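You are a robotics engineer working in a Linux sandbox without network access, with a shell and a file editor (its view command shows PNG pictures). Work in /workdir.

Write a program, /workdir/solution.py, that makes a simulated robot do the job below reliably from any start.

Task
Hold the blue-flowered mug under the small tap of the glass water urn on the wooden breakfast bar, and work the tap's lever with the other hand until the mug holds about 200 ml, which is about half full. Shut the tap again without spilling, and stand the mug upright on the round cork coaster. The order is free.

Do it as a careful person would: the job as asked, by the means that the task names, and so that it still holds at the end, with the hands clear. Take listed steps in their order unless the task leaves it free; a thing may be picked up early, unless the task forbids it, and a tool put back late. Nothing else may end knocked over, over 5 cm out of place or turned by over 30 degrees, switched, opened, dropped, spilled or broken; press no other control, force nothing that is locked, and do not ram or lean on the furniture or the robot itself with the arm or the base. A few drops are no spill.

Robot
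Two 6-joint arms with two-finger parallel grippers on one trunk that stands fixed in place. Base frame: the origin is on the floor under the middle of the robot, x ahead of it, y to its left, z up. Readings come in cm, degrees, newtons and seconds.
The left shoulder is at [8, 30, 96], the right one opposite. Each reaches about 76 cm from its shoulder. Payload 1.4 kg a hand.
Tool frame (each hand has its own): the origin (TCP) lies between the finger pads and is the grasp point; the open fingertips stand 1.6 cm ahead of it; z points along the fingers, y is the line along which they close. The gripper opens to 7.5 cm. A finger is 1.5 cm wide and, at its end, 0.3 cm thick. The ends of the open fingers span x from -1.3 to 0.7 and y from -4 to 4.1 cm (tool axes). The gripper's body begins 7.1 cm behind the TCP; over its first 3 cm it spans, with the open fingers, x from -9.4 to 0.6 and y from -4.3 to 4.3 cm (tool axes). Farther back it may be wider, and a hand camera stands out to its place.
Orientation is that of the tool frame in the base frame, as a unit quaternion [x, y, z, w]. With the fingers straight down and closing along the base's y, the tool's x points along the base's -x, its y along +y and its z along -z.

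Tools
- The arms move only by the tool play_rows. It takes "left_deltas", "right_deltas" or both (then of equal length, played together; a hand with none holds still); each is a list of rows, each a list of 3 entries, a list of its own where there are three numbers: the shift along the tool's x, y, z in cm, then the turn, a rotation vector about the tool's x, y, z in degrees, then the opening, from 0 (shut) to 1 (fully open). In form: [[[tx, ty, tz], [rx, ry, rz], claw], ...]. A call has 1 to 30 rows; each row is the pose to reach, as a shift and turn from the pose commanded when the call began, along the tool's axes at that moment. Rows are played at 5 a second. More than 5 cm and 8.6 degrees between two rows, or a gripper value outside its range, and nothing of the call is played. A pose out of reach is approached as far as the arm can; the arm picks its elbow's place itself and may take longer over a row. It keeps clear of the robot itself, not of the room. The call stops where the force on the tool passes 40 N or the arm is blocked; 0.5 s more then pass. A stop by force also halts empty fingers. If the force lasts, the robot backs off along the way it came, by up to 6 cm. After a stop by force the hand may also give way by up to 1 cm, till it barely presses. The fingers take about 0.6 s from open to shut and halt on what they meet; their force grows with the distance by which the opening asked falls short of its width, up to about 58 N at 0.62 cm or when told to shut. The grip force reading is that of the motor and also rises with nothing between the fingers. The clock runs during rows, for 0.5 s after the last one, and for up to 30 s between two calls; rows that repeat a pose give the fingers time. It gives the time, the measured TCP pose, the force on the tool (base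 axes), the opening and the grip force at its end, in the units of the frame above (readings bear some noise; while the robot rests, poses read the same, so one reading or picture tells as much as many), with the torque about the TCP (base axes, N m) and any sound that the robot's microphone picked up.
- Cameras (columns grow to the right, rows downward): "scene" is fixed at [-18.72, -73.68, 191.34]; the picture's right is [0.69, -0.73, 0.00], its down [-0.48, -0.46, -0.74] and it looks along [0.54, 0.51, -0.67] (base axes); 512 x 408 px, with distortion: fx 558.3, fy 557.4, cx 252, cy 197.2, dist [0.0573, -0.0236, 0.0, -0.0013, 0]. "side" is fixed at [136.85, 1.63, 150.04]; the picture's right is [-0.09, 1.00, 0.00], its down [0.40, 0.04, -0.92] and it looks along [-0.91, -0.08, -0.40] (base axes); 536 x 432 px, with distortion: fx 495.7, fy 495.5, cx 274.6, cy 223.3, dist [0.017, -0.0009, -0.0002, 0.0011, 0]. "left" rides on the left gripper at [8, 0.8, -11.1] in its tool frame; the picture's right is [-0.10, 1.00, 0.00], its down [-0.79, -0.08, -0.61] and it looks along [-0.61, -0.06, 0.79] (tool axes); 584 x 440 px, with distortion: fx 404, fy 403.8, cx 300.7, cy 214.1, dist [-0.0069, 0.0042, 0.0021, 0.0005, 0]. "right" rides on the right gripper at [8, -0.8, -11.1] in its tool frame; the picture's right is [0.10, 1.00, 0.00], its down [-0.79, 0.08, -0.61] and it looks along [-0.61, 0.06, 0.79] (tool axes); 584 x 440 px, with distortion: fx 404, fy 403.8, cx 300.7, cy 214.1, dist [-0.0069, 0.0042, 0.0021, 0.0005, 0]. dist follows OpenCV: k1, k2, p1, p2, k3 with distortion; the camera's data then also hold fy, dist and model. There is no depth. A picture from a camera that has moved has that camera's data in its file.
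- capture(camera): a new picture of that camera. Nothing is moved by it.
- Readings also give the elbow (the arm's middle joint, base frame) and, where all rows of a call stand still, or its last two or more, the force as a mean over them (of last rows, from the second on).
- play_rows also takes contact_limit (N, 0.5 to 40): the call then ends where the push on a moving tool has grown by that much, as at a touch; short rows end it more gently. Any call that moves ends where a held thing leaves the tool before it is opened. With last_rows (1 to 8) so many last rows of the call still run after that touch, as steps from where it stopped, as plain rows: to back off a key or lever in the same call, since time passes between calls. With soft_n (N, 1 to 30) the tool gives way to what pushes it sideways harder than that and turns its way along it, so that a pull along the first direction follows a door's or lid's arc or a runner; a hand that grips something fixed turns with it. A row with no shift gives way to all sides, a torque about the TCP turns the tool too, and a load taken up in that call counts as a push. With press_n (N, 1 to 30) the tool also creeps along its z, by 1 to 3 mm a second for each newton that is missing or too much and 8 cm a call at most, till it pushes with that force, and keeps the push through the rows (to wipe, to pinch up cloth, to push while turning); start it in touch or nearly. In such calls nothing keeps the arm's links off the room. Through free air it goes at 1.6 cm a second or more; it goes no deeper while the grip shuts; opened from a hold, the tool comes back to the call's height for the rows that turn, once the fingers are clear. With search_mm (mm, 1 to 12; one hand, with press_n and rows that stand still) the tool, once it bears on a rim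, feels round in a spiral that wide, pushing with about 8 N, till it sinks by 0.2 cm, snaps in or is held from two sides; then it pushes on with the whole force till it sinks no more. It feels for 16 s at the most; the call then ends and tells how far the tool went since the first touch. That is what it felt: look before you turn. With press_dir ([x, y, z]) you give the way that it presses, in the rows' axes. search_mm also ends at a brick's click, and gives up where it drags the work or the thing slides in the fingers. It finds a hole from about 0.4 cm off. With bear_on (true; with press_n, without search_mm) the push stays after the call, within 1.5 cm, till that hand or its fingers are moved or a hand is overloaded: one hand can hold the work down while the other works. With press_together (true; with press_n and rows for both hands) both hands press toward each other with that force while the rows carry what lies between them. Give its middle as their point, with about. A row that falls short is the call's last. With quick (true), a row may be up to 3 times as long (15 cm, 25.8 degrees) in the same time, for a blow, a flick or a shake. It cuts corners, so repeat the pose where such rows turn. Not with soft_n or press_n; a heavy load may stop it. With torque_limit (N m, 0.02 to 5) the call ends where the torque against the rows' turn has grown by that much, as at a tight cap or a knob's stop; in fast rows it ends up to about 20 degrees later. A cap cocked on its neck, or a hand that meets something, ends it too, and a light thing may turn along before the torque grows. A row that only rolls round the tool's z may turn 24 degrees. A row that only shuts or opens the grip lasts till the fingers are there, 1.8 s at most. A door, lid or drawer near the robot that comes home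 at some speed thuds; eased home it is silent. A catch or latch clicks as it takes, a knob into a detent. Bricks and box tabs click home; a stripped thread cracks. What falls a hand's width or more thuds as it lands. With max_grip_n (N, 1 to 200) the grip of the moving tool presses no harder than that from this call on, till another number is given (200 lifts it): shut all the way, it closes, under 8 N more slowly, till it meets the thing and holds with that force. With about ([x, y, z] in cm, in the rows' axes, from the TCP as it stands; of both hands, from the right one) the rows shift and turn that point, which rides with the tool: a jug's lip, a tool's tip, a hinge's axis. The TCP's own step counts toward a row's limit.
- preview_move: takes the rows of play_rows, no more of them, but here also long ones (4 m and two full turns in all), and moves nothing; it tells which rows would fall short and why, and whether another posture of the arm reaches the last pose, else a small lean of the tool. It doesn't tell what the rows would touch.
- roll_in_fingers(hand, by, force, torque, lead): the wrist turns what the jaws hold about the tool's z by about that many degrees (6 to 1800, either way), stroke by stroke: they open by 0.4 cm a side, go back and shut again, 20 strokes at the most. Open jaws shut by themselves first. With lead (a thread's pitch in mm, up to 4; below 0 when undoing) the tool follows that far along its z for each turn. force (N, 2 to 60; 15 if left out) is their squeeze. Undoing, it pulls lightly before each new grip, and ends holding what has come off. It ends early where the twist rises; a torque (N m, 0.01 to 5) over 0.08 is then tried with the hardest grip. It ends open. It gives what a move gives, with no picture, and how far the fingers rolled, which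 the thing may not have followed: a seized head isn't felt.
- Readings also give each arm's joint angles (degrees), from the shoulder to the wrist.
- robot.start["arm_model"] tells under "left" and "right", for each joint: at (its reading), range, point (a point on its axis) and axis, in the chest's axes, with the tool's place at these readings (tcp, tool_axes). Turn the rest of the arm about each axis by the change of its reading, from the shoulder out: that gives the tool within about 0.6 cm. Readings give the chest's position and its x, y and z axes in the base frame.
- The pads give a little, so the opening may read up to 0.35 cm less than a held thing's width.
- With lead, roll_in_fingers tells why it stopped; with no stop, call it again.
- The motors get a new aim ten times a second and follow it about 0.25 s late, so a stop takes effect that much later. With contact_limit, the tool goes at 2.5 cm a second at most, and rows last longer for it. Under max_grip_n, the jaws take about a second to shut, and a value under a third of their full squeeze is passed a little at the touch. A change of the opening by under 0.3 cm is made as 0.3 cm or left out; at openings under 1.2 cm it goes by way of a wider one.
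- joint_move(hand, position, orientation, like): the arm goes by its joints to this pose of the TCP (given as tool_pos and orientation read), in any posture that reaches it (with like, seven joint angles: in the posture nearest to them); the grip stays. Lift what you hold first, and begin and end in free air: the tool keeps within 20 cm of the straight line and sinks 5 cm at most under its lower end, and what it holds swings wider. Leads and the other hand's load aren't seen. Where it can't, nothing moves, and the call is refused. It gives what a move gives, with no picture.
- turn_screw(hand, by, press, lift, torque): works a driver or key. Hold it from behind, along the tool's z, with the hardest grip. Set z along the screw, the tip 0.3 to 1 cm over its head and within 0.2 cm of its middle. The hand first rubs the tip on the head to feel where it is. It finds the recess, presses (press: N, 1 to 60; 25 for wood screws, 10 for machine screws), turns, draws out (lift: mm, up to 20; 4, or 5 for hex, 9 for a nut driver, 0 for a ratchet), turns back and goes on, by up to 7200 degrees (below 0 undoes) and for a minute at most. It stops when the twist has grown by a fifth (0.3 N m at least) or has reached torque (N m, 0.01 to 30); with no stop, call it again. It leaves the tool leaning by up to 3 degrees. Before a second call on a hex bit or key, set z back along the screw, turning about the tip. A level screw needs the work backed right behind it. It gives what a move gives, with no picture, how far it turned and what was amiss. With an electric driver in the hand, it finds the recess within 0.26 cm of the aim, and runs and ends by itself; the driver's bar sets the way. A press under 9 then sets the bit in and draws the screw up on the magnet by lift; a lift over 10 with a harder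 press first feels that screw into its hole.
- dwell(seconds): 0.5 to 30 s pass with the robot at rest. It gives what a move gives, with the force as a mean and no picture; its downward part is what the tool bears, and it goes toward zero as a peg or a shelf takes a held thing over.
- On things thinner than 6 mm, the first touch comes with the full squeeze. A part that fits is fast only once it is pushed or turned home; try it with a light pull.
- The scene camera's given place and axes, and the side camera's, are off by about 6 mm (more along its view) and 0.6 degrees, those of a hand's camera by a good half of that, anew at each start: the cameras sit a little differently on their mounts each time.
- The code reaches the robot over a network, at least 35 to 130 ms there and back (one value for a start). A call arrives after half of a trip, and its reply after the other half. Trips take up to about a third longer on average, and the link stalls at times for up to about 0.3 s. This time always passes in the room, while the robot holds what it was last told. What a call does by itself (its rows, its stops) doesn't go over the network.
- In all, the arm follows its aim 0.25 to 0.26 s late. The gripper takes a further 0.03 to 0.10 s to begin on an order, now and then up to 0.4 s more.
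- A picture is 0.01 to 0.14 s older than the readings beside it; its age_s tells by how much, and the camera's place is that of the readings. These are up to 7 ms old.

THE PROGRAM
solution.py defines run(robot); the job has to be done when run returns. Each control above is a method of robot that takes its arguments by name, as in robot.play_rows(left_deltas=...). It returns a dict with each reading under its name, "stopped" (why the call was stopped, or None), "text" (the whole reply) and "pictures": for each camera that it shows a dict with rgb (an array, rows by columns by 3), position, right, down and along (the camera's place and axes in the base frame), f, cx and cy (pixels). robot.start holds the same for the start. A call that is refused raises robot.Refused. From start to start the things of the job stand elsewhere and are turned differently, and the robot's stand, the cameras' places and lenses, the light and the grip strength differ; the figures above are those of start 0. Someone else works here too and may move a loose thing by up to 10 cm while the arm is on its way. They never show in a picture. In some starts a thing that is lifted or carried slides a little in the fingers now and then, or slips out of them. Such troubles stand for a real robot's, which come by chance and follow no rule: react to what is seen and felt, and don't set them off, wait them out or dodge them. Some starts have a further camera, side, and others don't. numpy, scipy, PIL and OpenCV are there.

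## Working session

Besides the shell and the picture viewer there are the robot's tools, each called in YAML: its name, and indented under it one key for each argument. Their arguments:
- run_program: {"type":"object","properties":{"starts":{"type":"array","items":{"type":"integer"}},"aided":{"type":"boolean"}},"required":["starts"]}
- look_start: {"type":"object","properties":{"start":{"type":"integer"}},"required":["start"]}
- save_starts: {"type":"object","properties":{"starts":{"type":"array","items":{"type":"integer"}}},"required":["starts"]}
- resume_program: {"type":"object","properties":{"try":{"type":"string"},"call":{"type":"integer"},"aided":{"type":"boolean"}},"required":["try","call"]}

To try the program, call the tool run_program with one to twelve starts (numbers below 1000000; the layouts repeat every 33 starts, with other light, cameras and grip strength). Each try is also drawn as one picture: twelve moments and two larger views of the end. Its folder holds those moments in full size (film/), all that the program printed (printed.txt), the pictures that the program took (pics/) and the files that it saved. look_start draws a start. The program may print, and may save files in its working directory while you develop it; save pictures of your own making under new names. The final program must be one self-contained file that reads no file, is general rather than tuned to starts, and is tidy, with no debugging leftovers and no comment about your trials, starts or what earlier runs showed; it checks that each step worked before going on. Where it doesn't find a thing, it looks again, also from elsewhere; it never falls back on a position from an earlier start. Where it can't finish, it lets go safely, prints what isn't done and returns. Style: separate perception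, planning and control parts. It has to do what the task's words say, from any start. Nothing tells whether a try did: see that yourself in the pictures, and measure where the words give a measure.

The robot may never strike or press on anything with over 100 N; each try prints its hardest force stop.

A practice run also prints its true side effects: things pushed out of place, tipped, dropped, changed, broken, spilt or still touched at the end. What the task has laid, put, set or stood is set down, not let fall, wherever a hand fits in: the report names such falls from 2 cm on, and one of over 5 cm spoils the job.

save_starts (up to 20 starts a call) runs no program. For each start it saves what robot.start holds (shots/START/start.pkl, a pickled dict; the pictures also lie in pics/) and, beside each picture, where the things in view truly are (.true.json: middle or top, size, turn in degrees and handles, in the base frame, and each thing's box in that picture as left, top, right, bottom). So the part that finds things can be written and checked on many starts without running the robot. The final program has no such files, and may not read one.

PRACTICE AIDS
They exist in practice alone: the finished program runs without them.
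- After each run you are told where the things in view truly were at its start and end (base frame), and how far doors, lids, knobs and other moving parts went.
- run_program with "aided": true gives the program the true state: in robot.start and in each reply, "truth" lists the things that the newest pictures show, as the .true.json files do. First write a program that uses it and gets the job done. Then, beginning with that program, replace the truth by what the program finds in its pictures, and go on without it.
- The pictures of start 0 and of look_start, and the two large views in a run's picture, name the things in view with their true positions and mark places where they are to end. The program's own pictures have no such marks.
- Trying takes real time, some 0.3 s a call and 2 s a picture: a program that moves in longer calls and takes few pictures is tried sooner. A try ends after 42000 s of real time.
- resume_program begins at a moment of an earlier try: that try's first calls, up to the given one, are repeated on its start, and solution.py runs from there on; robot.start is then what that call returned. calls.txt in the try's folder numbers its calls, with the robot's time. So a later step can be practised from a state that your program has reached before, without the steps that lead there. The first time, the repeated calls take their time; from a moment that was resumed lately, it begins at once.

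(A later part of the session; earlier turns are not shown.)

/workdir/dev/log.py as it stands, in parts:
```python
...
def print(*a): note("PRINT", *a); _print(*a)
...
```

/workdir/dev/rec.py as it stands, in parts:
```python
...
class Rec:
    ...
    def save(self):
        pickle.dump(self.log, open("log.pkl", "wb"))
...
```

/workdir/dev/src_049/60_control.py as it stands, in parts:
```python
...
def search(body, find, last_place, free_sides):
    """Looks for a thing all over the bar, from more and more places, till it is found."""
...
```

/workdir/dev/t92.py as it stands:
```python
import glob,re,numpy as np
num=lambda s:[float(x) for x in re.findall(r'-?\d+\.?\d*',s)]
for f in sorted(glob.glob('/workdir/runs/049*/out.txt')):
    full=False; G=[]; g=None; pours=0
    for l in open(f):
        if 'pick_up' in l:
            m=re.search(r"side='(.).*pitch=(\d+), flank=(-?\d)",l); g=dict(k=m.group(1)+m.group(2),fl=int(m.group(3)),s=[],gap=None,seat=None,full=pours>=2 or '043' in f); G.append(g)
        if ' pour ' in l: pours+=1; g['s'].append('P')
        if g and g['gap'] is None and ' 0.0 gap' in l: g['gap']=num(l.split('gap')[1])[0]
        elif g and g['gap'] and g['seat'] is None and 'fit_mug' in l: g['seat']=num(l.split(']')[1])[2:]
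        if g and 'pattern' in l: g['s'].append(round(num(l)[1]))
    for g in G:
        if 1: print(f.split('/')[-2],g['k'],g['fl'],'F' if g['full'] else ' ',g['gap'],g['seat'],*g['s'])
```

run_program:
  starts: [400,401,402,403,404,405,406,407,408,409,410,411]

```text
start 400: the program ran to its end; ended at 216 s after 127 calls; force stops 0; side effects: none; picture: runs/050_start400/film.png
truly, at the start (base frame, cm): floral mug middle [61.1, -15.7, 100.0], turned -141.0 degrees; cork coaster middle [48.9, 24.3, 95.3], turned 95.0 degrees; water filter urn tap middle [57.9, 11.8, 113.1], turned to 0.0 degrees (shut 0.0, open 80.0)
truly, at the end (base frame, cm): floral mug middle [47.0, 25.2, 100.7], turned 134.0 degrees; cork coaster middle [48.9, 24.3, 95.3], turned 95.0 degrees; water filter urn tap middle [57.8, 12.4, 113.1], turned to -0.0 degrees (shut 0.0, open 80.0)
truly, parts that move: water filter urn tap turns from 0 (shut) to 80 (open) degrees: 0 at the start, 0 to 34.9 on the way, -0 at the end
The mug stands on the coaster with about 205 ml of water.

start 401: the program ran to its end; ended at 248 s after 141 calls; force stops 0; side effects: none; picture: runs/050_start401/film.png
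truly, at the start (base frame, cm): floral mug middle [59.8, -17.2, 100.0], turned 97.0 degrees; cork coaster middle [55.4, 21.9, 95.3], turned -172.0 degrees; water filter urn tap middle [49.0, 1.0, 113.1], turned to 0.0 degrees (shut 0.0, open 80.0)
truly, at the end (base frame, cm): floral mug middle [53.1, 22.6, 100.7], turned 136.0 degrees; cork coaster middle [55.4, 21.9, 95.3], turned -172.0 degrees; water filter urn tap middle [49.0, 1.2, 113.1], turned to -0.0 degrees (shut 0.0, open 80.0)
truly, parts that move: water filter urn tap turns from 0 (shut) to 80 (open) degrees: 0 at the start, 0 to 34.7 on the way, -0 at the end
Could not fill the mug this time, as the mug is not where it was.
The mug stands on the coaster with about 205 ml of water.

start 402: the program ran to its end; ended at 245 s after 143 calls; force stops 0; side effects: none; picture: runs/050_start402/film.png
truly, at the start (base frame, cm): floral mug middle [64.7, -26.9, 100.0], turned -167.0 degrees; cork coaster middle [74.9, 15.4, 95.3], turned 105.0 degrees
truly, at the end (base frame, cm): floral mug middle [72.5, 16.0, 100.7], turned 144.0 degrees; cork coaster middle [74.9, 15.4, 95.3], turned 105.0 degrees; water filter urn tap middle [62.9, -9.7, 113.1], turned to -0.0 degrees (shut 0.0, open 80.0)
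truly, parts that move: water filter urn tap turns from 0 (shut) to 80 (open) degrees: 0 at the start, 0 to 34.1 on the way, -0 at the end
Could not fill the mug this time, as the mug is not where it was.
The mug stands on the coaster with about 205 ml of water.

start 403: the program ran to its end; ended at 292 s after 158 calls; force stops 0; side effects: none; picture: runs/050_start403/film.png
truly, at the start (base frame, cm): floral mug middle [65.1, -22.4, 100.0], turned 159.0 degrees; cork coaster middle [67.0, 14.7, 95.3], turned 15.0 degrees
truly, at the end (base frame, cm): floral mug middle [65.0, 15.7, 100.7], turned 134.0 degrees; cork coaster middle [67.0, 14.7, 95.3], turned 15.0 degrees
truly, parts that move: water filter urn tap turns from 0 (shut) to 80 (open) degrees: 0 at the start, 0 to 35.8 on the way, -0 at the end
Could not fill the mug this time, as the mug has slipped.
Could not fill the mug this time, as the mug has slipped.
The mug stands on the coaster with about 197 ml of water.

start 404: the program ran to its end; ended at 385 s after 239 calls; force stops 0; side effects: none; picture: runs/050_start404/film.png
truly, at the start (base frame, cm): floral mug middle [56.7, -32.7, 100.0], turned -33.0 degrees; cork coaster middle [75.3, 12.9, 95.3], turned -63.0 degrees; water filter urn tap middle [60.4, -7.4, 113.1], turned to 0.0 degrees (shut 0.0, open 80.0)
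truly, at the end (base frame, cm): floral mug middle [72.4, 12.0, 100.7], turned -175.0 degrees; cork coaster middle [75.3, 12.9, 95.3], turned -63.0 degrees
truly, parts that move: water filter urn tap turns from 0 (shut) to 80 (open) degrees: 0 at the start, 0 to 27.7 on the way, -0 at the end
Could not fill the mug this time, as the mug has slipped.
Could not stand it on the coaster this time, as the mug has slid too far in the fingers.
Could not stand it on the coaster this time, as the mug has slid too far in the fingers.
The mug stands on the coaster with about 201 ml of water.

start 405: the program ran to its end; ended at 317 s after 194 calls; force stops 0; side effects: none; picture: runs/050_start405/film.png
truly, at the start (base frame, cm): floral mug middle [59.5, -22.9, 100.0], turned -47.0 degrees; cork coaster middle [63.1, 14.1, 95.3], turned 107.0 degrees
truly, at the end (base frame, cm): floral mug middle [61.6, 15.7, 100.7], turned 118.0 degrees; cork coaster middle [63.0, 14.1, 95.3], turned 107.0 degrees
truly, parts that move: water filter urn tap turns from 0 (shut) to 80 (open) degrees: 0 at the start, 0 to 34.5 on the way, -0 at the end
Could not fill the mug this time, as the mug has slid too far in the fingers.
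The mug stands on the coaster with about 197 ml of water.

start 406: the program ran to its end; ended at 407 s after 236 calls; force stops 0; side effects: none; picture: runs/050_start406/film.png
truly, at the start (base frame, cm): floral mug middle [71.0, -1.3, 100.0], turned 22.0 degrees; cork coaster middle [68.5, 35.4, 95.3], turned -55.0 degrees; water filter urn tap middle [57.9, 16.5, 113.1], turned to 0.0 degrees (shut 0.0, open 80.0)
truly, at the end (base frame, cm): floral mug middle [65.6, 34.0, 100.7], turned -156.0 degrees; cork coaster middle [68.5, 35.4, 95.3], turned -55.0 degrees; water filter urn tap middle [57.9, 16.5, 113.1], turned to -0.0 degrees (shut 0.0, open 80.0)
truly, parts that move: water filter urn tap turns from 0 (shut) to 80 (open) degrees: 0 at the start, 0 to 20.2 on the way, -0 at the end
Could not fill the mug this time, as the mug has slipped.
Could not stand it on the coaster this time, as a move ended early (stopped in row 2 (left hand): the held thing left the tool; the commanded pose is now the measured one).
The mug stands on the coaster with about 214 ml of water.

start 407: the program ran to its end; ended at 284 s after 171 calls; force stops 0; side effects: none; picture: runs/050_start407/film.png
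truly, at the start (base frame, cm): floral mug middle [60.3, -24.2, 100.0], turned -70.0 degrees; cork coaster middle [74.1, 18.5, 95.3], turned -111.0 degrees
truly, at the end (base frame, cm): floral mug middle [71.9, 19.2, 100.7], turned 145.0 degrees; cork coaster middle [74.1, 18.5, 95.3], turned -111.0 degrees
truly, parts that move: water filter urn tap turns from 0 (shut) to 80 (open) degrees: 0 at the start, 0 to 34.8 on the way, -0 at the end
Could not stand it on the coaster this time, as a move ended early (stopped in row 7 (left hand): the arm was blocked; the commanded pose is now the measured one).
The mug stands on the coaster with about 208 ml of water.

start 408: the program ran to its end; ended at 336 s after 194 calls; force stops 0; side effects: none; picture: runs/050_start408/film.png
truly, at the start (base frame, cm): floral mug middle [66.3, -41.5, 100.0], turned -30.0 degrees; cork coaster middle [63.7, -1.5, 95.3], turned -82.0 degrees; water filter urn tap middle [54.6, -19.0, 113.1], turned to 0.0 degrees (shut 0.0, open 80.0); water filter urn middle [66.2, -19.0, 107.5], turned -90.0 degrees
truly, at the end (base frame, cm): floral mug middle [61.8, 0.6, 100.7], turned 120.0 degrees; cork coaster middle [63.7, -1.5, 95.3], turned -82.0 degrees; water filter urn tap middle [54.6, -18.8, 113.1], turned to -0.0 degrees (shut 0.0, open 80.0); water filter urn middle [66.2, -18.9, 107.5], turned -91.0 degrees
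truly, parts that move: water filter urn tap turns from 0 (shut) to 80 (open) degrees: 0 at the start, 0 to 34.8 on the way, -0 at the end
Could not fill the mug this time, as the mug is not where it was.
The mug stands on the coaster with about 203 ml of water.

start 409: the program ran to its end; ended at 393 s after 221 calls; force stops 0; side effects: none; picture: runs/050_start409/film.png
truly, at the start (base frame, cm): floral mug middle [61.9, -16.7, 100.0], turned 147.0 degrees; cork coaster middle [54.6, 11.2, 95.3], turned -78.0 degrees
truly, at the end (base frame, cm): floral mug middle [53.0, 12.3, 100.7], turned 123.0 degrees; cork coaster middle [54.6, 11.2, 95.3], turned -78.0 degrees
truly, parts that move: water filter urn tap turns from 0 (shut) to 80 (open) degrees: 0 at the start, 0 to 34.8 on the way, -0 at the end
Could not fill the mug this time, as the mug is not where it was.
Could not fill the mug this time, as a move ended early (stopped in row 2 (right hand): the held thing left the tool; the commanded pose is now the measured one).
Could not fill the mug this time, as a move ended early (stopped in row 17 (right hand): the held thing left the tool; the commanded pose is now the measured one).
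Could not stand it on the coaster this time, as the mug has slid too far in the fingers.
The mug stands on the coaster with about 201 ml of water.

start 410: the program ran to its end; ended at 376 s after 211 calls; force stops 0; side effects: none; picture: runs/050_start410/film.png
truly, at the start (base frame, cm): floral mug middle [60.4, -20.7, 100.0], turned -178.0 degrees; cork coaster middle [53.8, 23.6, 95.3], turned -14.0 degrees; water filter urn tap middle [49.0, 1.0, 113.1], turned to 0.0 degrees (shut 0.0, open 80.0)
truly, at the end (base frame, cm): floral mug middle [52.3, 24.6, 100.7], turned 127.0 degrees; cork coaster middle [53.8, 23.6, 95.3], turned -14.0 degrees; water filter urn tap middle [49.0, 1.5, 113.1], turned to -0.0 degrees (shut 0.0, open 80.0)
truly, parts that move: water filter urn tap turns from 0 (shut) to 80 (open) degrees: 0 at the start, 0 to 35.2 on the way, -0 at the end
Could not fill the mug this time, as the mug is not where it was.
Could not fill the mug this time, as a move ended early (stopped in row 11 (right hand): the held thing left the tool; the commanded pose is now the measured one).
Could not fill the mug this time, as the mug has slipped.
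Could not stand it on the coaster this time, as the mug has slid too far in the fingers.
The mug stands on the coaster with about 199 ml of water.

start 411: the program ran to its end; ended at 233 s after 136 calls; force stops 0; side effects: none; picture: runs/050_start411/film.png
truly, at the start (base frame, cm): floral mug middle [54.6, -19.8, 100.0], turned -97.0 degrees; cork coaster middle [68.7, 19.9, 95.3], turned 99.0 degrees
truly, at the end (base frame, cm): floral mug middle [66.4, 20.9, 100.7], turned 140.0 degrees; cork coaster middle [68.7, 19.9, 95.3], turned 99.0 degrees
truly, parts that move: water filter urn tap turns from 0 (shut) to 80 (open) degrees: 0 at the start, 0 to 34.7 on the way, -0 at the end
The mug stands on the coaster with about 203 ml of water.
```

```bash
cd /workdir && cat > dev/t93.py <<'EOF'
import glob,re,sys,numpy as np
num=lambda s:[float(x) for x in re.findall(r'-?\d+\.?\d*(?:e-?\d+)?',s)]
np.set_printoptions(precision=2,suppress=True,linewidth=170)
A=[];B=[]
for f in sorted(sum((glob.glob(f'/workdir/runs/{r}*/out.txt') for r in sys.argv[1:]),[])):
    T=None;first=False;held=False;pours=0;fl=0
    for l in open(f):
        if 'TRUE mug' in l: T=np.array(num(l.split('TRUE mug')[1].split('yaw')[0]))
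        if ' pour ' in l: pours+=1
        if 'pick_up' in l: first=True;held=True;fl=int(re.search(r'flank=(-?\d)',l).group(1))
        if 'set_down' in l: held=False
        if 'check_hold' in l and 'floor' in l:
            m=num(l.split('check_hold')[1]); floor=num(l.split('floor')[1])[0]; e=(T[2]-95)-(m[2]-floor)
            if first: A.append((abs(fl),pours>0,e,floor)); first=False; e0=e
        if 'coaster_in' in l and '[' in l.split('coaster_in')[1][:3]:
            v=num(l.split('coaster_in')[1]); c,m,tc=np.array(v[:3]),np.array(v[3:6]),np.array(v[6:9])
            if len(tc)==3:
                err=(T-tc)[:2]-(m-c)[:2]; B.append((held,*err,(T[2]-95.7)-(m[2]-c[2])))
                print(f.split('/')[-2],'held' if held else 'down',err,'dz',round(B[-1][3],2),'e0 %.2f e %.2f floor %.2f'%(e0,e,floor))
A=np.array(A);B=np.array(B)
for fl in (0,1):
    for full in (0,1):
        s=A[(A[:,0]==fl)&(A[:,1]==full)]
        if len(s): print('rim' if fl else 'handle','full' if full else 'empty',len(s),'lift err',s[:,2].mean().round(2),s[:,2].std().round(2),'floor',s[:,3].mean().round(2),s[:,3].std().round(2))
for h in (1,0): print(h,B[B[:,0]==h].mean(0),B[B[:,0]==h].std(0))
EOF
python3 dev/t93.py 049; python3 dev/t93.py 042 | tail -5
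python3 - <<'EOF'
from PIL import Image
import glob
fs=sorted(glob.glob('/workdir/runs/050_start*/film.png'))
im=Image.new('RGB',(4*400,3*330))
for i,f in enumerate(fs):
    a=Image.open(f).crop((170,670,570,1000)); im.paste(a,((i%4)*400,(i//4)*330))
im.save('/workdir/dev/c.png')
EOF
```

```text
049_start269 held [-0.26 -0.74] dz 0.57 e0 0.21 e 0.69 floor 95.12
049_start269 down [0.04 0.13] dz 0.01 e0 0.21 e 0.70 floor 95.12
049_start286 held [-0.06 -0.51] dz 0.24 e0 0.20 e 0.41 floor 95.01
049_start286 down [-0.28 -0.09] dz 0.1 e0 0.20 e 0.46 floor 95.01
049_start301 held [-0.44 -0.54] dz 0.53 e0 0.30 e 0.57 floor 95.02
049_start301 down [-0.24 -0.01] dz 0.06 e0 0.30 e 0.65 floor 95.02
049_start305 held [-0.39 -0.48] dz 0.52 e0 0.35 e 0.64 floor 95.05
049_start305 down [-0.13  0.11] dz 0.03 e0 0.35 e 0.55 floor 95.05
049_start307 held [-0.19 -0.27] dz 0.39 e0 0.36 e 0.47 floor 94.76
049_start307 down [-0.2   0.12] dz 0.05 e0 0.36 e 0.46 floor 94.76
049_start311 held [-0.06 -0.81] dz 0.53 e0 0.37 e 0.66 floor 95.12
049_start311 down [-0.26 -0.02] dz 0.07 e0 0.37 e 0.65 floor 95.12
049_start313 held [-0.23 -0.57] dz 0.4 e0 0.13 e 0.39 floor 95.18
049_start313 down [-0.11  0.07] dz 0.01 e0 0.13 e 0.46 floor 95.18
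049_start315 held [-0.64 -0.52] dz 0.53 e0 0.21 e 0.71 floor 95.17
049_start315 down [-0.2   0.27] dz 0.01 e0 0.21 e 0.71 floor 95.17
049_start316 held [-0.15 -0.26] dz 0.29 e0 0.17 e 0.34 floor 95.19
049_start316 down [-0.07  0.29] dz 0.07 e0 0.17 e 0.42 floor 95.19
049_start318 held [-0.28 -0.59] dz 0.37 e0 0.15 e 0.41 floor 95.12
049_start318 down [-0.04  0.22] dz 0.05 e0 0.15 e 0.40 floor 95.12
049_start326 down [-0.14 -0.18] dz 0.01 e0 0.08 e 0.43 floor 95.17
049_start326 held [-0.35 -0.52] dz 0.34 e0 0.13 e 0.31 floor 95.00
049_start326 down [-0.06  0.06] dz 0.04 e0 0.13 e 0.40 floor 95.00
049_start330 held [-0.02 -0.52] dz 0.22 e0 0.01 e 0.24 floor 94.86
049_start330 down [-0.07  0.15] dz 0.06 e0 0.01 e 0.25 floor 94.86
handle empty 21 lift err 0.16 0.09 floor 95.05 0.22
handle full 7 lift err 0.26 0.12 floor 95.04 0.14
rim empty 15 lift err 0.22 0.12 floor 95.13 0.13
1 [ 1.   -0.26 -0.53  0.41] [0.   0.17 0.15 0.12]
0 [ 0.   -0.14  0.09  0.04] [0.   0.09 0.13 0.03]
handle full 12 lift err 0.25 0.11 floor 94.98 0.23
rim empty 11 lift err 0.2 0.16 floor 95.22 0.2
rim full 2 lift err 0.27 0.17 floor 94.87 0.06
1 [ 1.   -0.31 -0.57  0.48] [0.   0.18 0.19 0.1 ]
0 [ 0.   -0.16  0.07  0.04] [0.   0.08 0.11 0.03]
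```

View /workdir/dev/c.png

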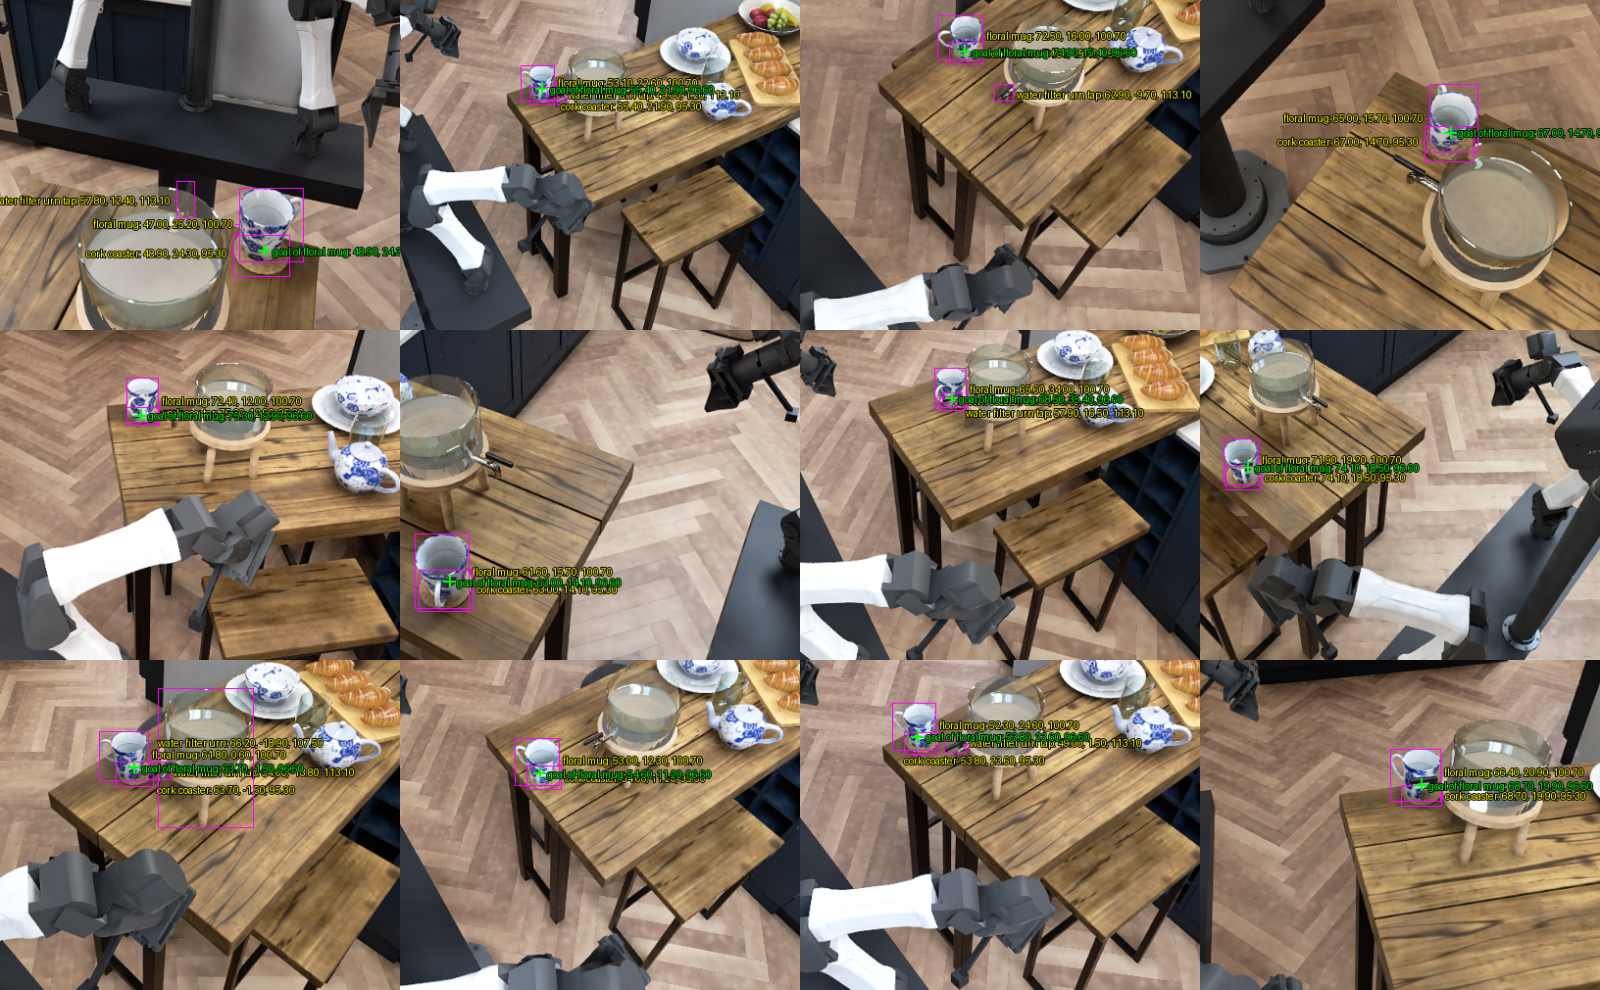

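```bash
cd /workdir && for k in 269 301 305 311 318; do echo == $k; grep -v "look scene\|look side\|fit_mug\|pattern" runs/049_start$k/out.txt | tail -18 | cut -c1-170; done
```

```text
== 269
  #123 [213.7] check_hold [52.46 17.34 97.2 ] yaw 127 tilt 0.8 floor 95.12 in hand [-0.16 -0.13 -0.07] [-0.24 -0.28 -0.81]
  #125 [216.3] look left TRUE mug [55.71 21.19 98.3 ] yaw 135.0 tilt 1 lever -0.0
  #125 [216.3] check_hold [56.18 21.87 97.73] yaw 134 tilt 0.2 floor 95.12 in hand [-0.15 -0.15 -0.08] [-0.31 -0.33 -0.7 ]
  #127 [218.4] reach left err [-0.04  0.01 -0.26] 0.3 trim [ 0.   -0.12  0.41 -0.39 -0.29 -0.08]
  #129 [225.1] look right TRUE mug [55.71 21.29 97.7 ] yaw 135.0 tilt 0 lever -0.0
   fit_coaster ['right'] [-0.67 -0.13 -0.12] 1.0 36
  #129 [225.1] coaster_in [55.49 21.76 95.7 ] mug [56.06 21.89 97.13] TRUE [55.4, 21.9, 95.3]
  #131 [232.0] look left TRUE mug [55.71 21.29 97.7 ] yaw 135.0 tilt 0 lever -0.0
  #131 [232.0] check_hold [56.06 21.93 97.12] yaw 134 tilt 0.2 floor 95.12 in hand [-0.16 -0.16 -0.06] [-0.27 -0.19 -0.61]
  #132 [233.2] reach left err [0.   0.04 0.04] 0.3 trim [ 0.   -0.12  0.41 -0.39 -0.29 -0.08]
#132 [233.2] set_down
  #135 [238.1] fingers left 4.4 gap 4.4 F [0.9, 0.0, 0.4] off [-0.06  0.17  0.31]
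  #138 [244.0] look left TRUE mug [54.51 21.49 95.7 ] yaw 135.0 tilt 0 lever -0.0
   fit_coaster ['left'] [0.92 0.54 0.01] 1.0 38
  #138 [244.0] coaster_in [56.42 22.3  95.83] mug [55.49 21.76 95.82] TRUE [55.4, 21.9, 95.3]
#138 [244.0] set_down
PRINT The mug stands on the coaster with about 197 ml of water.
END 248.2 140 58
== 301
  #121 [208.3] check_hold [50.72 19.33 97.36] yaw 126 tilt 0.2 floor 95.02 in hand [-0.05  0.32 -0.19] [-0.23 -1.26 -0.82]
  #123 [211.2] look left TRUE mug [49.19 23.86 97.9 ] yaw 134.0 tilt 2 lever -0.0
  #123 [211.2] check_hold [48.72 24.05 97.35] yaw 135 tilt 0.5 floor 95.02 in hand [-0.08  0.26 -0.16] [-0.3  -1.   -0.41]
  #124 [212.4] reach left err [-0.14 -0.06 -0.1 ] 0.3 trim [-0.19 -0.39  0.61 -0.53 -0.72 -0.24]
  #126 [217.5] look right TRUE mug [48.99 23.86 97.8 ] yaw 134.0 tilt 1 lever -0.0
   fit_coaster ['right'] [-0.7  -0.17 -0.08] 0.99 36
  #126 [217.5] coaster_in [47.88 23.94 95.64] mug [48.41 24.04 97.21] TRUE [48.9, 24.3, 95.3]
  #128 [222.9] look left TRUE mug [48.99 23.86 97.9 ] yaw 134.0 tilt 1 lever -0.0
  #128 [222.9] check_hold [48.42 24.08 97.27] yaw 135 tilt 0.3 floor 95.02 in hand [-0.04  0.25 -0.18] [-0.28 -1.16 -0.42]
  #129 [224.4] reach left err [-0.05 -0.02 -0.07] 0.3 trim [-0.19 -0.39  0.61 -0.53 -0.72 -0.24]
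#129 [224.4] set_down
  #132 [229.9] fingers left 4.4 gap 4.42 F [-0.7, -1.9, -0.3] off [ 0.02 -0.05 -0.03]
  #135 [237.1] look left TRUE mug [48.31 23.79 95.7 ] yaw 135.0 tilt 0 lever -0.0
   fit_coaster ['left'] [0.35 0.5  0.06] 0.81 36
  #135 [237.1] coaster_in [48.23 24.44 95.78] mug [47.88 23.94 95.72] TRUE [48.9, 24.3, 95.3]
#135 [237.1] set_down
PRINT The mug stands on the coaster with about 208 ml of water.
END 241.3 137 53
== 305
  #139 [226.3] check_hold [70.37  8.78 97.19] yaw 177 tilt 0.8 floor 95.05 in hand [ 0.08  0.19 -0.08] [-0.04 -0.75 -0.05]
  #141 [229.0] look left TRUE mug [75.2  12.56 98.  ] yaw 176.0 tilt 1 lever -0.0
  #141 [229.0] check_hold [73.66 12.62 97.41] yaw 177 tilt 0.4 floor 95.05 in hand [ 0.07  0.22 -0.07] [ 0.02 -0.69 -0.22]
  #142 [230.0] reach left err [-0.06 -0.14  0.04] 0.4 trim [-0.22 -0.15  0.1   0.67  0.12 -0.74]
  #144 [235.7] look right TRUE mug [75.2  12.76 97.9 ] yaw 176.0 tilt 1 lever -0.0
   fit_coaster ['right'] [-0.4  -0.47 -0.1 ] 0.95 42
  #144 [235.7] coaster_in [73.38 12.39 95.66] mug [73.67 12.73 97.34] TRUE [75.3, 12.9, 95.3]
  #146 [241.6] look left TRUE mug [75.3  12.76 97.9 ] yaw 176.0 tilt 1 lever -0.0
  #146 [241.6] check_hold [73.72 12.78 97.4 ] yaw 177 tilt 0.4 floor 95.05 in hand [ 0.06  0.16 -0.04] [-0.13 -0.53  0.  ]
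  #147 [242.8] reach left err [-0.35 -0.33 -0.84] 1.7 trim [-0.22 -0.15  0.1   0.67  0.12 -0.74]
#147 [242.8] set_down
  #150 [249.0] fingers left 4.4 gap 4.4 F [0.0, 1.1, -1.0] off [ 0.08 -0.3   0.14]
  #153 [255.8] look left TRUE mug [74.6  12.26 95.7 ] yaw 176.0 tilt 0 lever -0.0
   fit_coaster ['left'] [0.57 0.75 0.02] 0.86 39
  #153 [255.8] coaster_in [73.95 13.14 95.78] mug [73.38 12.39 95.75] TRUE [75.3, 12.9, 95.3]
#153 [255.8] set_down
PRINT The mug stands on the coaster with about 199 ml of water.
END 260.3 155 64
== 311
  #190 [331.8] check_hold [51.66 19.55 97.36] yaw 128 tilt 0.7 floor 95.12 in hand [ 0.89  0.04 -0.84] [-0.55 -6.75 -0.71]
  #192 [334.1] look left TRUE mug [53.81 23.09 97.9 ] yaw 135.0 tilt 1 lever -0.0
  #192 [334.1] check_hold [52.85 23.26 97.36] yaw 135 tilt 0.7 floor 95.12 in hand [ 0.88  0.02 -0.83] [-0.56 -6.73 -0.59]
  #193 [335.3] reach left err [-0.04  0.02  0.01] 0.4 trim [ 0.13  0.23 -1.33  1.01 -0.5   0.37]
  #195 [341.4] look right TRUE mug [53.91 23.09 97.9 ] yaw 135.0 tilt 1 lever -0.0
   fit_coaster ['right'] [-0.27 -0.31 -0.08] 1.0 42
  #195 [341.4] coaster_in [52.76 22.99 95.74] mug [52.93 23.29 97.41] TRUE [53.8, 23.6, 95.3]
  #197 [347.7] look left TRUE mug [53.91 23.09 97.9 ] yaw 135.0 tilt 1 lever -0.0
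  #197 [347.7] check_hold [52.91 23.34 97.37] yaw 135 tilt 0.4 floor 95.12 in hand [ 0.9   0.   -0.85] [-0.55 -6.85 -0.48]
  #198 [348.9] reach left err [-0.02 -0.16 -0.01] 0.2 trim [ 0.13  0.23 -1.33  1.01 -0.5   0.37]
#198 [348.9] set_down
  #201 [353.9] fingers left 4.4 gap 4.39 F [-0.5, 0.5, 1.1] off [-0.23 -0.34 -0.06]
  #204 [361.3] look left TRUE mug [53.24 23.01 95.7 ] yaw 136.0 tilt 0 lever -0.0
   fit_coaster ['left'] [0.3  0.57 0.06] 0.81 36
  #204 [361.3] coaster_in [53.06 23.56 95.89] mug [52.76 22.99 95.82] TRUE [53.8, 23.6, 95.3]
#204 [361.3] set_down
PRINT The mug stands on the coaster with about 203 ml of water.
END 365.4 206 83
== 318
  #171 [278.4] check_hold [67.92  6.42 97.85] yaw 166 tilt 0.8 floor 95.12 in hand [-0.03  0.24  0.14] [ 0.53  0.15 -0.83]
  #173 [280.6] look left TRUE mug [72.19  8.85 98.6 ] yaw 161.0 tilt 2 lever -0.0
  #173 [280.6] check_hold [70.84  9.38 98.31] yaw 161 tilt 1.1 floor 95.12 in hand [-0.08  0.18  0.19] [ 0.19  0.49 -0.7 ]
  #176 [283.7] reach left err [-0.04  0.01 -0.02] 0.1 trim [-0.17 -0.63 -0.21 -0.4  -0.11 -0.27]
  #178 [289.4] look right TRUE mug [72.19  8.75 97.7 ] yaw 161.0 tilt 1 lever -0.0
   fit_coaster ['right'] [-0.7  -0.   -0.05] 0.97 37
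  #178 [289.4] coaster_in [70.    9.26 95.76] mug [70.67  9.3  97.39] TRUE [71.8, 9.3, 95.3]
  #180 [295.3] look left TRUE mug [72.19  8.85 97.8 ] yaw 161.0 tilt 1 lever -0.0
  #180 [295.3] check_hold [70.73  9.34 97.52] yaw 161 tilt 0.2 floor 95.12 in hand [-0.09  0.12  0.19] [ 0.07  0.58 -0.45]
  #181 [296.6] reach left err [-0.14  0.   -0.12] 0.5 trim [-0.17 -0.63 -0.21 -0.4  -0.11 -0.27]
#181 [296.6] set_down
  #184 [301.9] fingers left 4.4 gap 4.42 F [2.3, -0.3, 0.8] off [0.25 0.01 0.15]
  #187 [308.6] look left TRUE mug [71.39  9.05 95.7 ] yaw 161.0 tilt 0 lever -0.0
   fit_coaster ['left'] [0.37 0.47 0.06] 0.87 39
  #187 [308.6] coaster_in [70.37  9.73 95.87] mug [70.    9.26 95.82] TRUE [71.8, 9.3, 95.3]
#187 [308.6] set_down
PRINT The mug stands on the coaster with about 191 ml of water.
END 313.4 189 76
```

```bash
cd /workdir && grep -c "slid too far" runs/037*/printed.txt runs/042*/printed.txt | tr '\n' ' '; echo; head -5 runs/050_start404/calls.txt; sed -n 120,175p runs/050_start404/calls.txt | cut -c1-200; ls runs/050_start404/pics | head -5; ls runs/050_start404/pics | wc -l
```

```text
runs/037_start330/printed.txt:0 runs/037_start334/printed.txt:0 runs/037_start338/printed.txt:0 runs/037_start342/printed.txt:0 runs/037_start346/printed.txt:0 runs/037_start350/printed.txt:0 runs/037_start354/printed.txt:0 runs/037_start358/printed.txt:0 runs/037_start361/printed.txt:0 runs/037_start365/printed.txt:0 runs/037_start369/printed.txt:0 runs/037_start373/printed.txt:0 runs/042_start264/printed.txt:0 runs/042_start269/printed.txt:0 runs/042_start270/printed.txt:0 runs/042_start272/printed.txt:0 runs/042_start276/printed.txt:0 runs/042_start278/printed.txt:0 runs/042_start280/printed.txt:0 runs/042_start282/printed.txt:0 runs/042_start284/printed.txt:0 runs/042_start286/printed.txt:0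 runs/042_start291/printed.txt:0 runs/042_start293/printed.txt:0 
1 4.0 s play_rows
2 6.6 s play_rows
3 6.6 s capture
4 6.7 s capture
5 8.9 s play_rows
120 176.9 s play_rows
121 177.0 s capture
122 178.0 s play_rows
123 178.0 s capture
124 182.3 s play_rows
125 182.4 s capture
126 183.9 s play_rows
127 183.9 s capture
128 189.5 s play_rows
129 189.6 s capture
130 190.8 s play_rows
131 192.6 s play_rows
132 193.9 s play_rows
133 194.0 s capture
134 195.6 s play_rows
135 200.1 s play_rows
136 204.7 s play_rows
137 207.5 s play_rows
138 209.2 s play_rows
139 210.2 s play_rows
140 211.3 s play_rows
141 213.1 s play_rows
142 213.1 s capture
143 218.7 s play_rows
144 218.7 s capture
145 220.0 s play_rows
146 220.9 s play_rows
147 221.0 s capture
148 226.6 s play_rows
149 226.7 s capture
150 227.9 s play_rows
151 229.7 s play_rows
152 230.8 s play_rows
153 230.9 s capture
154 232.5 s play_rows
155 237.0 s play_rows
156 241.6 s play_rows
157 243.0 s play_rows
158 244.6 s play_rows
159 245.6 s play_rows
160 246.8 s play_rows
161 248.3 s play_rows
162 248.3 s capture
163 253.5 s play_rows
164 253.5 s capture
165 257.9 s play_rows
166 261.3 s play_rows
167 261.4 s capture
168 264.0 s play_rows
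169 264.0 s capture
170 266.6 s play_rows
171 266.7 s capture
172 267.7 s play_rows
173 269.6 s play_rows
174 271.4 s play_rows
175 272.7 s play_rows
000_left.json
000_left.png
000_right.json
000_right.png
000_scene.json
212
```

```bash
cd /workdir && diff dev/src_042/65_mug_control.py src/65_mug_control.py; grep -h "Could not" runs/037*/printed.txt | sort | uniq -c; echo; grep -h "Could not" runs/042*/printed.txt | cut -c1-130 | sort | uniq -c; python3 - <<'EOF'
import re
s=open('/workdir/dev/t92.py').read().replace('049*','042*').replace("if 1:","if g['fl']==0:")
exec(s)
EOF
```

```text
8a9
> LOOSE_GAP = 1.7
63,66c64,70
<     def pick_up(self, grip):
<         body, hand = self.body, self.body.hands[grip.side]
<         self.misses[grip] += 1
<         body.rest(other(grip.side))
---
>     def approach(self, grip):
>         """Brings the open fingers round the standing mug's handle or wall, looking on the way."""
>         scene, hand = self.scene, self.body.hands[grip.side]
> 
>         def grasp():
>             return scene.mug @ within_reach(hand.arm, grip, scene.mug, scene.from_furniture).tool()
> 
68c72
<         body.go(grip.side, hand.arm.attainable(grip.short_of(self.scene.mug @ grip.tool(), STAND_OFF)))
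---
>         self.body.go(grip.side, hand.arm.attainable(grip.short_of(grasp(), STAND_OFF)))
72c76
<             hand.reach(grip.short_of(self.scene.mug @ grip.tool(), HOVER), within=0.4)
---
>             hand.reach(grip.short_of(grasp(), HOVER), within=0.4)
77,79c81,93
<         mug = self.scene.mug
<         self.grip, self.in_hand, self.floor = grip, inverse(grip.tool()), mug[2, 3] - self.ground(mug)
<         hand.reach(mug @ grip.tool(), cm=0.7)
---
>         self.grip, self.in_hand, self.floor = grip, inverse(grip.tool()), scene.mug[2, 3] - self.ground(scene.mug)
>         hand.reach(grasp(), cm=0.7)
>         in_line = frame(scene.mug[:3, 3], (grasp() @ self.in_hand)[:3, :3])
>         if apart(in_line, scene.mug)[1] > 2:  # turned with loose fingers, since shutting them would jerk it round
>             hand.fingers(LOOSE_GAP)
>             hand.reach(in_line @ grip.tool(), cm=0.3)
>             scene.mug = in_line
> 
>     def pick_up(self, grip):
>         body, hand = self.body, self.body.hands[grip.side]
>         self.misses[grip] += 1
>         body.rest(other(grip.side))
>         self.approach(grip)
84,85c98,99
<         seated = fit_mug([view], mug, tilt=2.0 if grip.flank else 0.1, shifts=(0.4,), height=0.15)
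<         mug = mug if seated is None else seated
---
>         seated = fit_mug([view], self.scene.mug, tilt=2.0 if grip.flank else 0.1, shifts=(0.4,), height=0.15)
>         mug = self.scene.mug if seated is None else seated
95c109
<         if mug is None or hand.gap < EMPTY_GAP or apart(mug @ self.grip.tool(), hand.pose)[1] > 14:
---
>         if mug is None or hand.gap < EMPTY_GAP:
97a112,113
>         if apart(mug @ self.grip.tool(), hand.pose)[1] > 14:
>             raise Trouble("the mug has slid too far in the fingers")
123,124c139,140
<             hand.follow([shifted(hand.goal, -0.2 * UP)] * 6, weight=0.0)
<         self.grip, hand.weight = None, 0.0
---
>             hand.unload(shifted(hand.goal, -0.2 * UP))
>         self.grip, hand.weight, hand.trim = None, 0.0, np.zeros(6)
     10 Could not fill the mug this time, as the mug has slipped.
      5 Could not fill the mug this time, as the mug is not where it was.
      1 Could not stand it on the coaster this time, as a move ended early (stopped in row 7 (left hand): the arm was blocked; the commanded pose is now the measured one).
     11 Could not stand it on the coaster this time, as a thing is not to be seen on the bar.
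      6 Could not stand it on the coaster this time, as the mug has slipped.
      3 Could not stand it on the coaster this time, as the mug is not where it was.

      2 Could not fill the mug this time, as a move ended early (stopped in row 2 (left hand): the arm was blocked; the commanded pose is 
      1 Could not fill the mug this time, as a move ended early (stopped in row 3 (left hand): the arm was blocked; the commanded pose is 
     13 Could not fill the mug this time, as the mug has slipped.
     10 Could not fill the mug this time, as the mug is not where it was.
      1 Could not stand it on the coaster this time, as a move ended early (stopped in row 3 (left hand): the arm was blocked; the command
      2 Could not stand it on the coaster this time, as the mug has slipped.
042_start264 l65 0   0.73 [0.07, -0.34, -0.0] 0 0 0 P 0 0 P 0 0 0 0 0 0 0 0 0
042_start269 l55 0   0.77 [-0.12, -0.03, 0.01] 6 0 0 0 P 0 4 P 1 9
042_start269 l55 0 F 0.78 [-0.11, -0.22, 0.1] 16
042_start269 l65 0 F None None
042_start269 l55 0 F 0.71 [0.08, -0.07, 0.03] 0 0 0 0 0 0 0 0 0
042_start270 r55 0   None None
042_start270 r55 0   0.76 [-0.09, -0.08, -0.03] 0 -1
042_start270 l65 0   0.76 [0.0, 0.02, 0.01] 1 2 0 P 0 0 P 0 1 1 4 0 0 3 0 0
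042_start272 r65 0   0.78 [-0.14, -0.14, -0.03] 0 0 0 0 P 0 0 P 1 3 1 0 0
042_start272 l65 0 F 0.74 [-0.05, -0.02, 0.05] 0 0 0 0 0 0
042_start276 l65 0   0.78 [-0.04, -0.01, 0.02] 1 0 0 P 0 5 P 1 5
042_start276 l65 0 F 0.74 [0.17, -0.15, 0.1] 1 0 0
042_start276 l65 0 F 0.74 [0.1, -0.07, 0.03]
042_start276 l65 0 F 0.78 [-0.03, 0.22, 0.01] 3 1 1 2 0 0 0 0 0 1
042_start278 r55 0   0.73 [-0.14, -0.01, -0.03] 0
042_start278 r55 0   0.7 [0.11, -0.04, 0.03] 1
042_start278 r55 0   0.73 [-0.05, -0.0, -0.03] 0 0
042_start278 r55 0   0.73 [-0.1, 0.03, -0.03] 0 0
042_start278 l55 0   0.77 [-0.11, 0.03, 0.08] -1
042_start278 l55 0   0.73 [-0.13, 0.09, 0.01] 0 0 4 0 P 0 0 P 0 0 1 0 0 0 0 0
042_start280 l55 0   0.74 [-0.01, 0.15, 0.04] 0 0 0 0 0 P 0 0 P 0 -1 0 0 0 0 0
042_start282 l55 0   0.71 [-0.02, 0.01, 0.02] 0 0 0
042_start282 r65 0   None None
042_start282 r65 0   0.71 [0.01, -0.05, 0.07] 0 -1 -1 0 P 0 0 P 0 0 P 0 0 1 0 0
042_start282 l55 0 F 0.78 [-0.26, -0.03, 0.01] 5 7 2
042_start282 l55 0 F 0.75 [-0.01, 0.2, 0.08] 1 3 1 0 0
042_start284 r55 0   None None
042_start284 r55 0   0.69 [0.03, -0.0, 0.05] 0 0 0
042_start284 l65 0   0.76 [0.02, 0.34, 0.02] 1 0 0 0 P 1 7 P 1 3 2
042_start284 l55 0 F 0.74 [0.01, -0.15, -0.0] 0 0 -1 0 0
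042_start286 l65 0   0.76 [0.04, 0.16, 0.09] 0 0 0 0 0 P 0 6 P 6 2
042_start286 l65 0 F 0.77 [-0.0, -0.05, -0.0] 12 3
042_start286 l65 0 F 0.76 [-0.07, -0.0, -0.03] 9 4 4
042_start286 l65 0 F None None
042_start286 l65 0 F None None
042_start286 l65 0 F None None
042_start286 l55 0 F 0.7 [-0.0, 0.06, 0.06] 0 0
042_start286 l65 0 F 0.76 [-0.03, -0.22, -0.03] 0 0 0 0 -1 0 0 0
042_start291 r65 0   0.74 [-0.22, -0.09, -0.02] 0 0 0 0 P 0 0 P 0 0 P 0 0 0 1 0
042_start291 l55 0 F 0.78 [-0.12, 0.02, -0.05] 1 1 0 0 0 1
042_start293 r55 0   0.78 [-0.28, -0.17, -0.01] 0 4 0
042_start293 l65 0   0.78 [-0.04, 0.01, 0.02] 0 0 0 0 P 0 0 P 0 4 1 0 0 0 0 0
```

```bash
cd /workdir && tail -62 runs/050_start407/calls.txt | tr '\n' ';' | sed 's/play_rows/P/g; s/capture/C/g'; echo; grep -n -B7 -A3 "was blocked" runs/042*/out.txt | grep -v "fit_mug\|PRINT" | cut -c6-200
```

```text
110 153.5 s C;111 155.5 s P;112 160.0 s P;113 163.8 s P;114 165.7 s P;115 166.8 s P;116 168.6 s P;117 168.7 s C;118 169.7 s P;119 175.6 s P;120 175.6 s C;121 181.5 s P;122 181.5 s C;123 182.7 s P;124 184.5 s P;125 185.7 s P;126 185.7 s C;127 187.8 s P;128 192.4 s P;129 196.4 s P;130 198.3 s P;131 199.5 s P;132 201.3 s P;133 201.3 s C;134 207.3 s P;135 207.3 s C;136 212.6 s P;137 216.2 s P;138 216.2 s C;139 218.8 s P;140 218.9 s C;141 221.5 s P;142 221.6 s C;143 224.2 s P;144 224.2 s C;145 226.8 s P;146 226.9 s C;147 227.9 s P;148 228.9 s P;149 234.7 s P;150 234.8 s C;151 240.8 s P;152 240.8 s C;153 242.0 s P;154 244.5 s P;155 245.7 s P;156 247.4 s P;157 248.6 s P;158 251.4 s P;159 254.4 s P;160 255.5 s P;161 259.6 s P;162 259.7 s C;163 263.8 s P;164 269.5 s P;165 269.5 s C;166 275.2 s P;167 275.3 s C;168 275.4 s C;169 279.7 s P;170 279.8 s C;171 284.0 s P;
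042_start270/out.txt-215-  #131 [235.9] look right TRUE mug [75.82 14.92 98.5 ] yaw 144.0 tilt 7 lever -0.0
042_start270/out.txt-217-   fit_coaster ['right'] [-0.74 -0.5  -0.1 ] 0.98 42
042_start270/out.txt-218-  #131 [235.9] coaster_in [72.98 14.6  95.39] mug [73.73 15.01 97.58] TRUE [74.9, 15.4, 95.3]
042_start270/out.txt-219-  #134 [243.6] look left TRUE mug [75.82 14.92 98.4 ] yaw 144.0 tilt 7 lever -0.0
042_start270/out.txt-220-   pattern [-0.03  0.11  0.05 -0.   -0.    0.  ] 0.97 826
042_start270/out.txt-221-  #134 [243.6] check_hold [73.68 15.05 97.38] yaw 145 tilt 6.4 floor 94.79 in hand [ 1.67  0.01 -1.31] [ -0.48 -11.43   0.59]
042_start270/out.txt:222:STOP 135 stopped in row 3 (left hand): the arm was blocked; the commanded pose is now the measured one
042_start270/out.txt-224-#135 [245.4] set_down
042_start270/out.txt-225-  #138 [249.8] fingers left 4.4 gap 4.44 F [6.5, -0.1, 1.9] off [0.4  0.04 0.57]
042_start270/out.txt-226-#140 [256.2] find_mug_again

042_start276/out.txt-208-#126 [198.3] shut -0.05870492569576413 0.6139430388280971
042_start276/out.txt-209-  #127 [200.1] swing 34.7 -> -2.2 got -1.0 T [0.06, -0.07, 0.65] F [0.0, -2.4, 0.5]
042_start276/out.txt-210-  #128 [201.2] fingers right 3.0 gap 2.98 F [-2.3, -2.9, -1.3] off [-0.14  0.25  0.31]
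042_start276/out.txt-211-#129 [203.0] inspect
042_start276/out.txt-212-  #130 [203.0] look left TRUE mug [ 53.28 -18.24  96.7 ] yaw 104.0 tilt 6 lever -0.0
042_start276/out.txt-213-   pattern [-0.19  5.07  0.01  0.03  0.01  0.07] 0.95 817
042_start276/out.txt-214-  #130 [203.0] check_hold [ 51.93 -16.5   96.62] yaw 105 tilt 6.2 floor 95.55 in hand [ 1.44  0.13 -1.19] [  0.59 -11.52  -0.06]
042_start276/out.txt:215:STOP 131 stopped in row 3 (left hand): the arm was blocked; the commanded pose is now the measured one
042_start276/out.txt-217-#131 [204.7] set_down
042_start276/out.txt-218-  #134 [209.0] fingers left 4.4 gap 4.37 F [0.5, -0.5, -1.0] off [ 0.52 -0.32  1.07]
042_start276/out.txt-219-#137 [220.1] find_mug_again

042_start276/out.txt-260-#161 [254.9] inspect
042_start276/out.txt-261-  #162 [254.9] look left TRUE mug [ 54.32 -20.13  96.8 ] yaw 105.0 tilt 2 lever -0.0
042_start276/out.txt-262-   pattern [-0.1   0.27 -0.04  0.    0.01  0.02] 1.0 802
042_start276/out.txt-263-  #162 [254.9] check_hold [ 53.07 -19.25  96.81] yaw 105 tilt 0.4 floor 95.25 in hand [ 0.26 -0.1   0.14] [-0.17 -0.68 -0.14]
042_start276/out.txt-264-  #164 [260.1] look right TRUE mug [ 54.28 -20.14  96.8 ] yaw 104.0 tilt 2 lever -0.0
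042_start276/out.txt-265-   fit_urn ['right'] [-0.4  -0.04 -0.39  0.28] 0.66 110
042_start276/out.txt:267:STOP 166 stopped in row 2 (left hand): the arm was blocked; the commanded pose is now the measured one
042_start276/out.txt-269-#166 [263.1] set_down
042_start276/out.txt-270-  #169 [267.4] fingers left 4.4 gap 4.46 F [4.5, -3.5, 0.0] off [ 0.62 -0.36  0.78]
042_start276/out.txt-271-#172 [280.0] find_mug_again

042_start276/out.txt-296-  #186 [304.5] look left TRUE mug [ 53.25 -18.32  95.  ] yaw 106.0 tilt 0 lever -0.0
042_start276/out.txt-298-  #186 [304.5] sight [ 52.07 -17.75  95.29] yaw 105 tilt 0.0
042_start276/out.txt-299-  #187 [306.6] reach left err [ 0.13 -0.13 -0.02] 0.4 trim [0. 0. 0. 0. 0. 0.]
042_start276/out.txt-300-  #188 [307.9] fingers left 0.0 gap 0.74 F [-0.2, 2.2, 0.3] off [ 0.11 -0.12  0.03]
042_start276/out.txt-301-  #189 [307.9] look left TRUE mug [ 53.28 -18.24  95.  ] yaw 104.0 tilt 0 lever -0.0
042_start276/out.txt:303:STOP 191 stopped in row 2 (left hand): the arm was blocked; the commanded pose is now the measured one
042_start276/out.txt-305-#191 [311.5] set_down
042_start276/out.txt-306-  #194 [315.9] fingers left 4.4 gap 4.43 F [4.9, -3.4, 0.2] off [ 0.5  -0.23  0.71]
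042_start276/out.txt-307-#197 [324.6] find_mug_again
```

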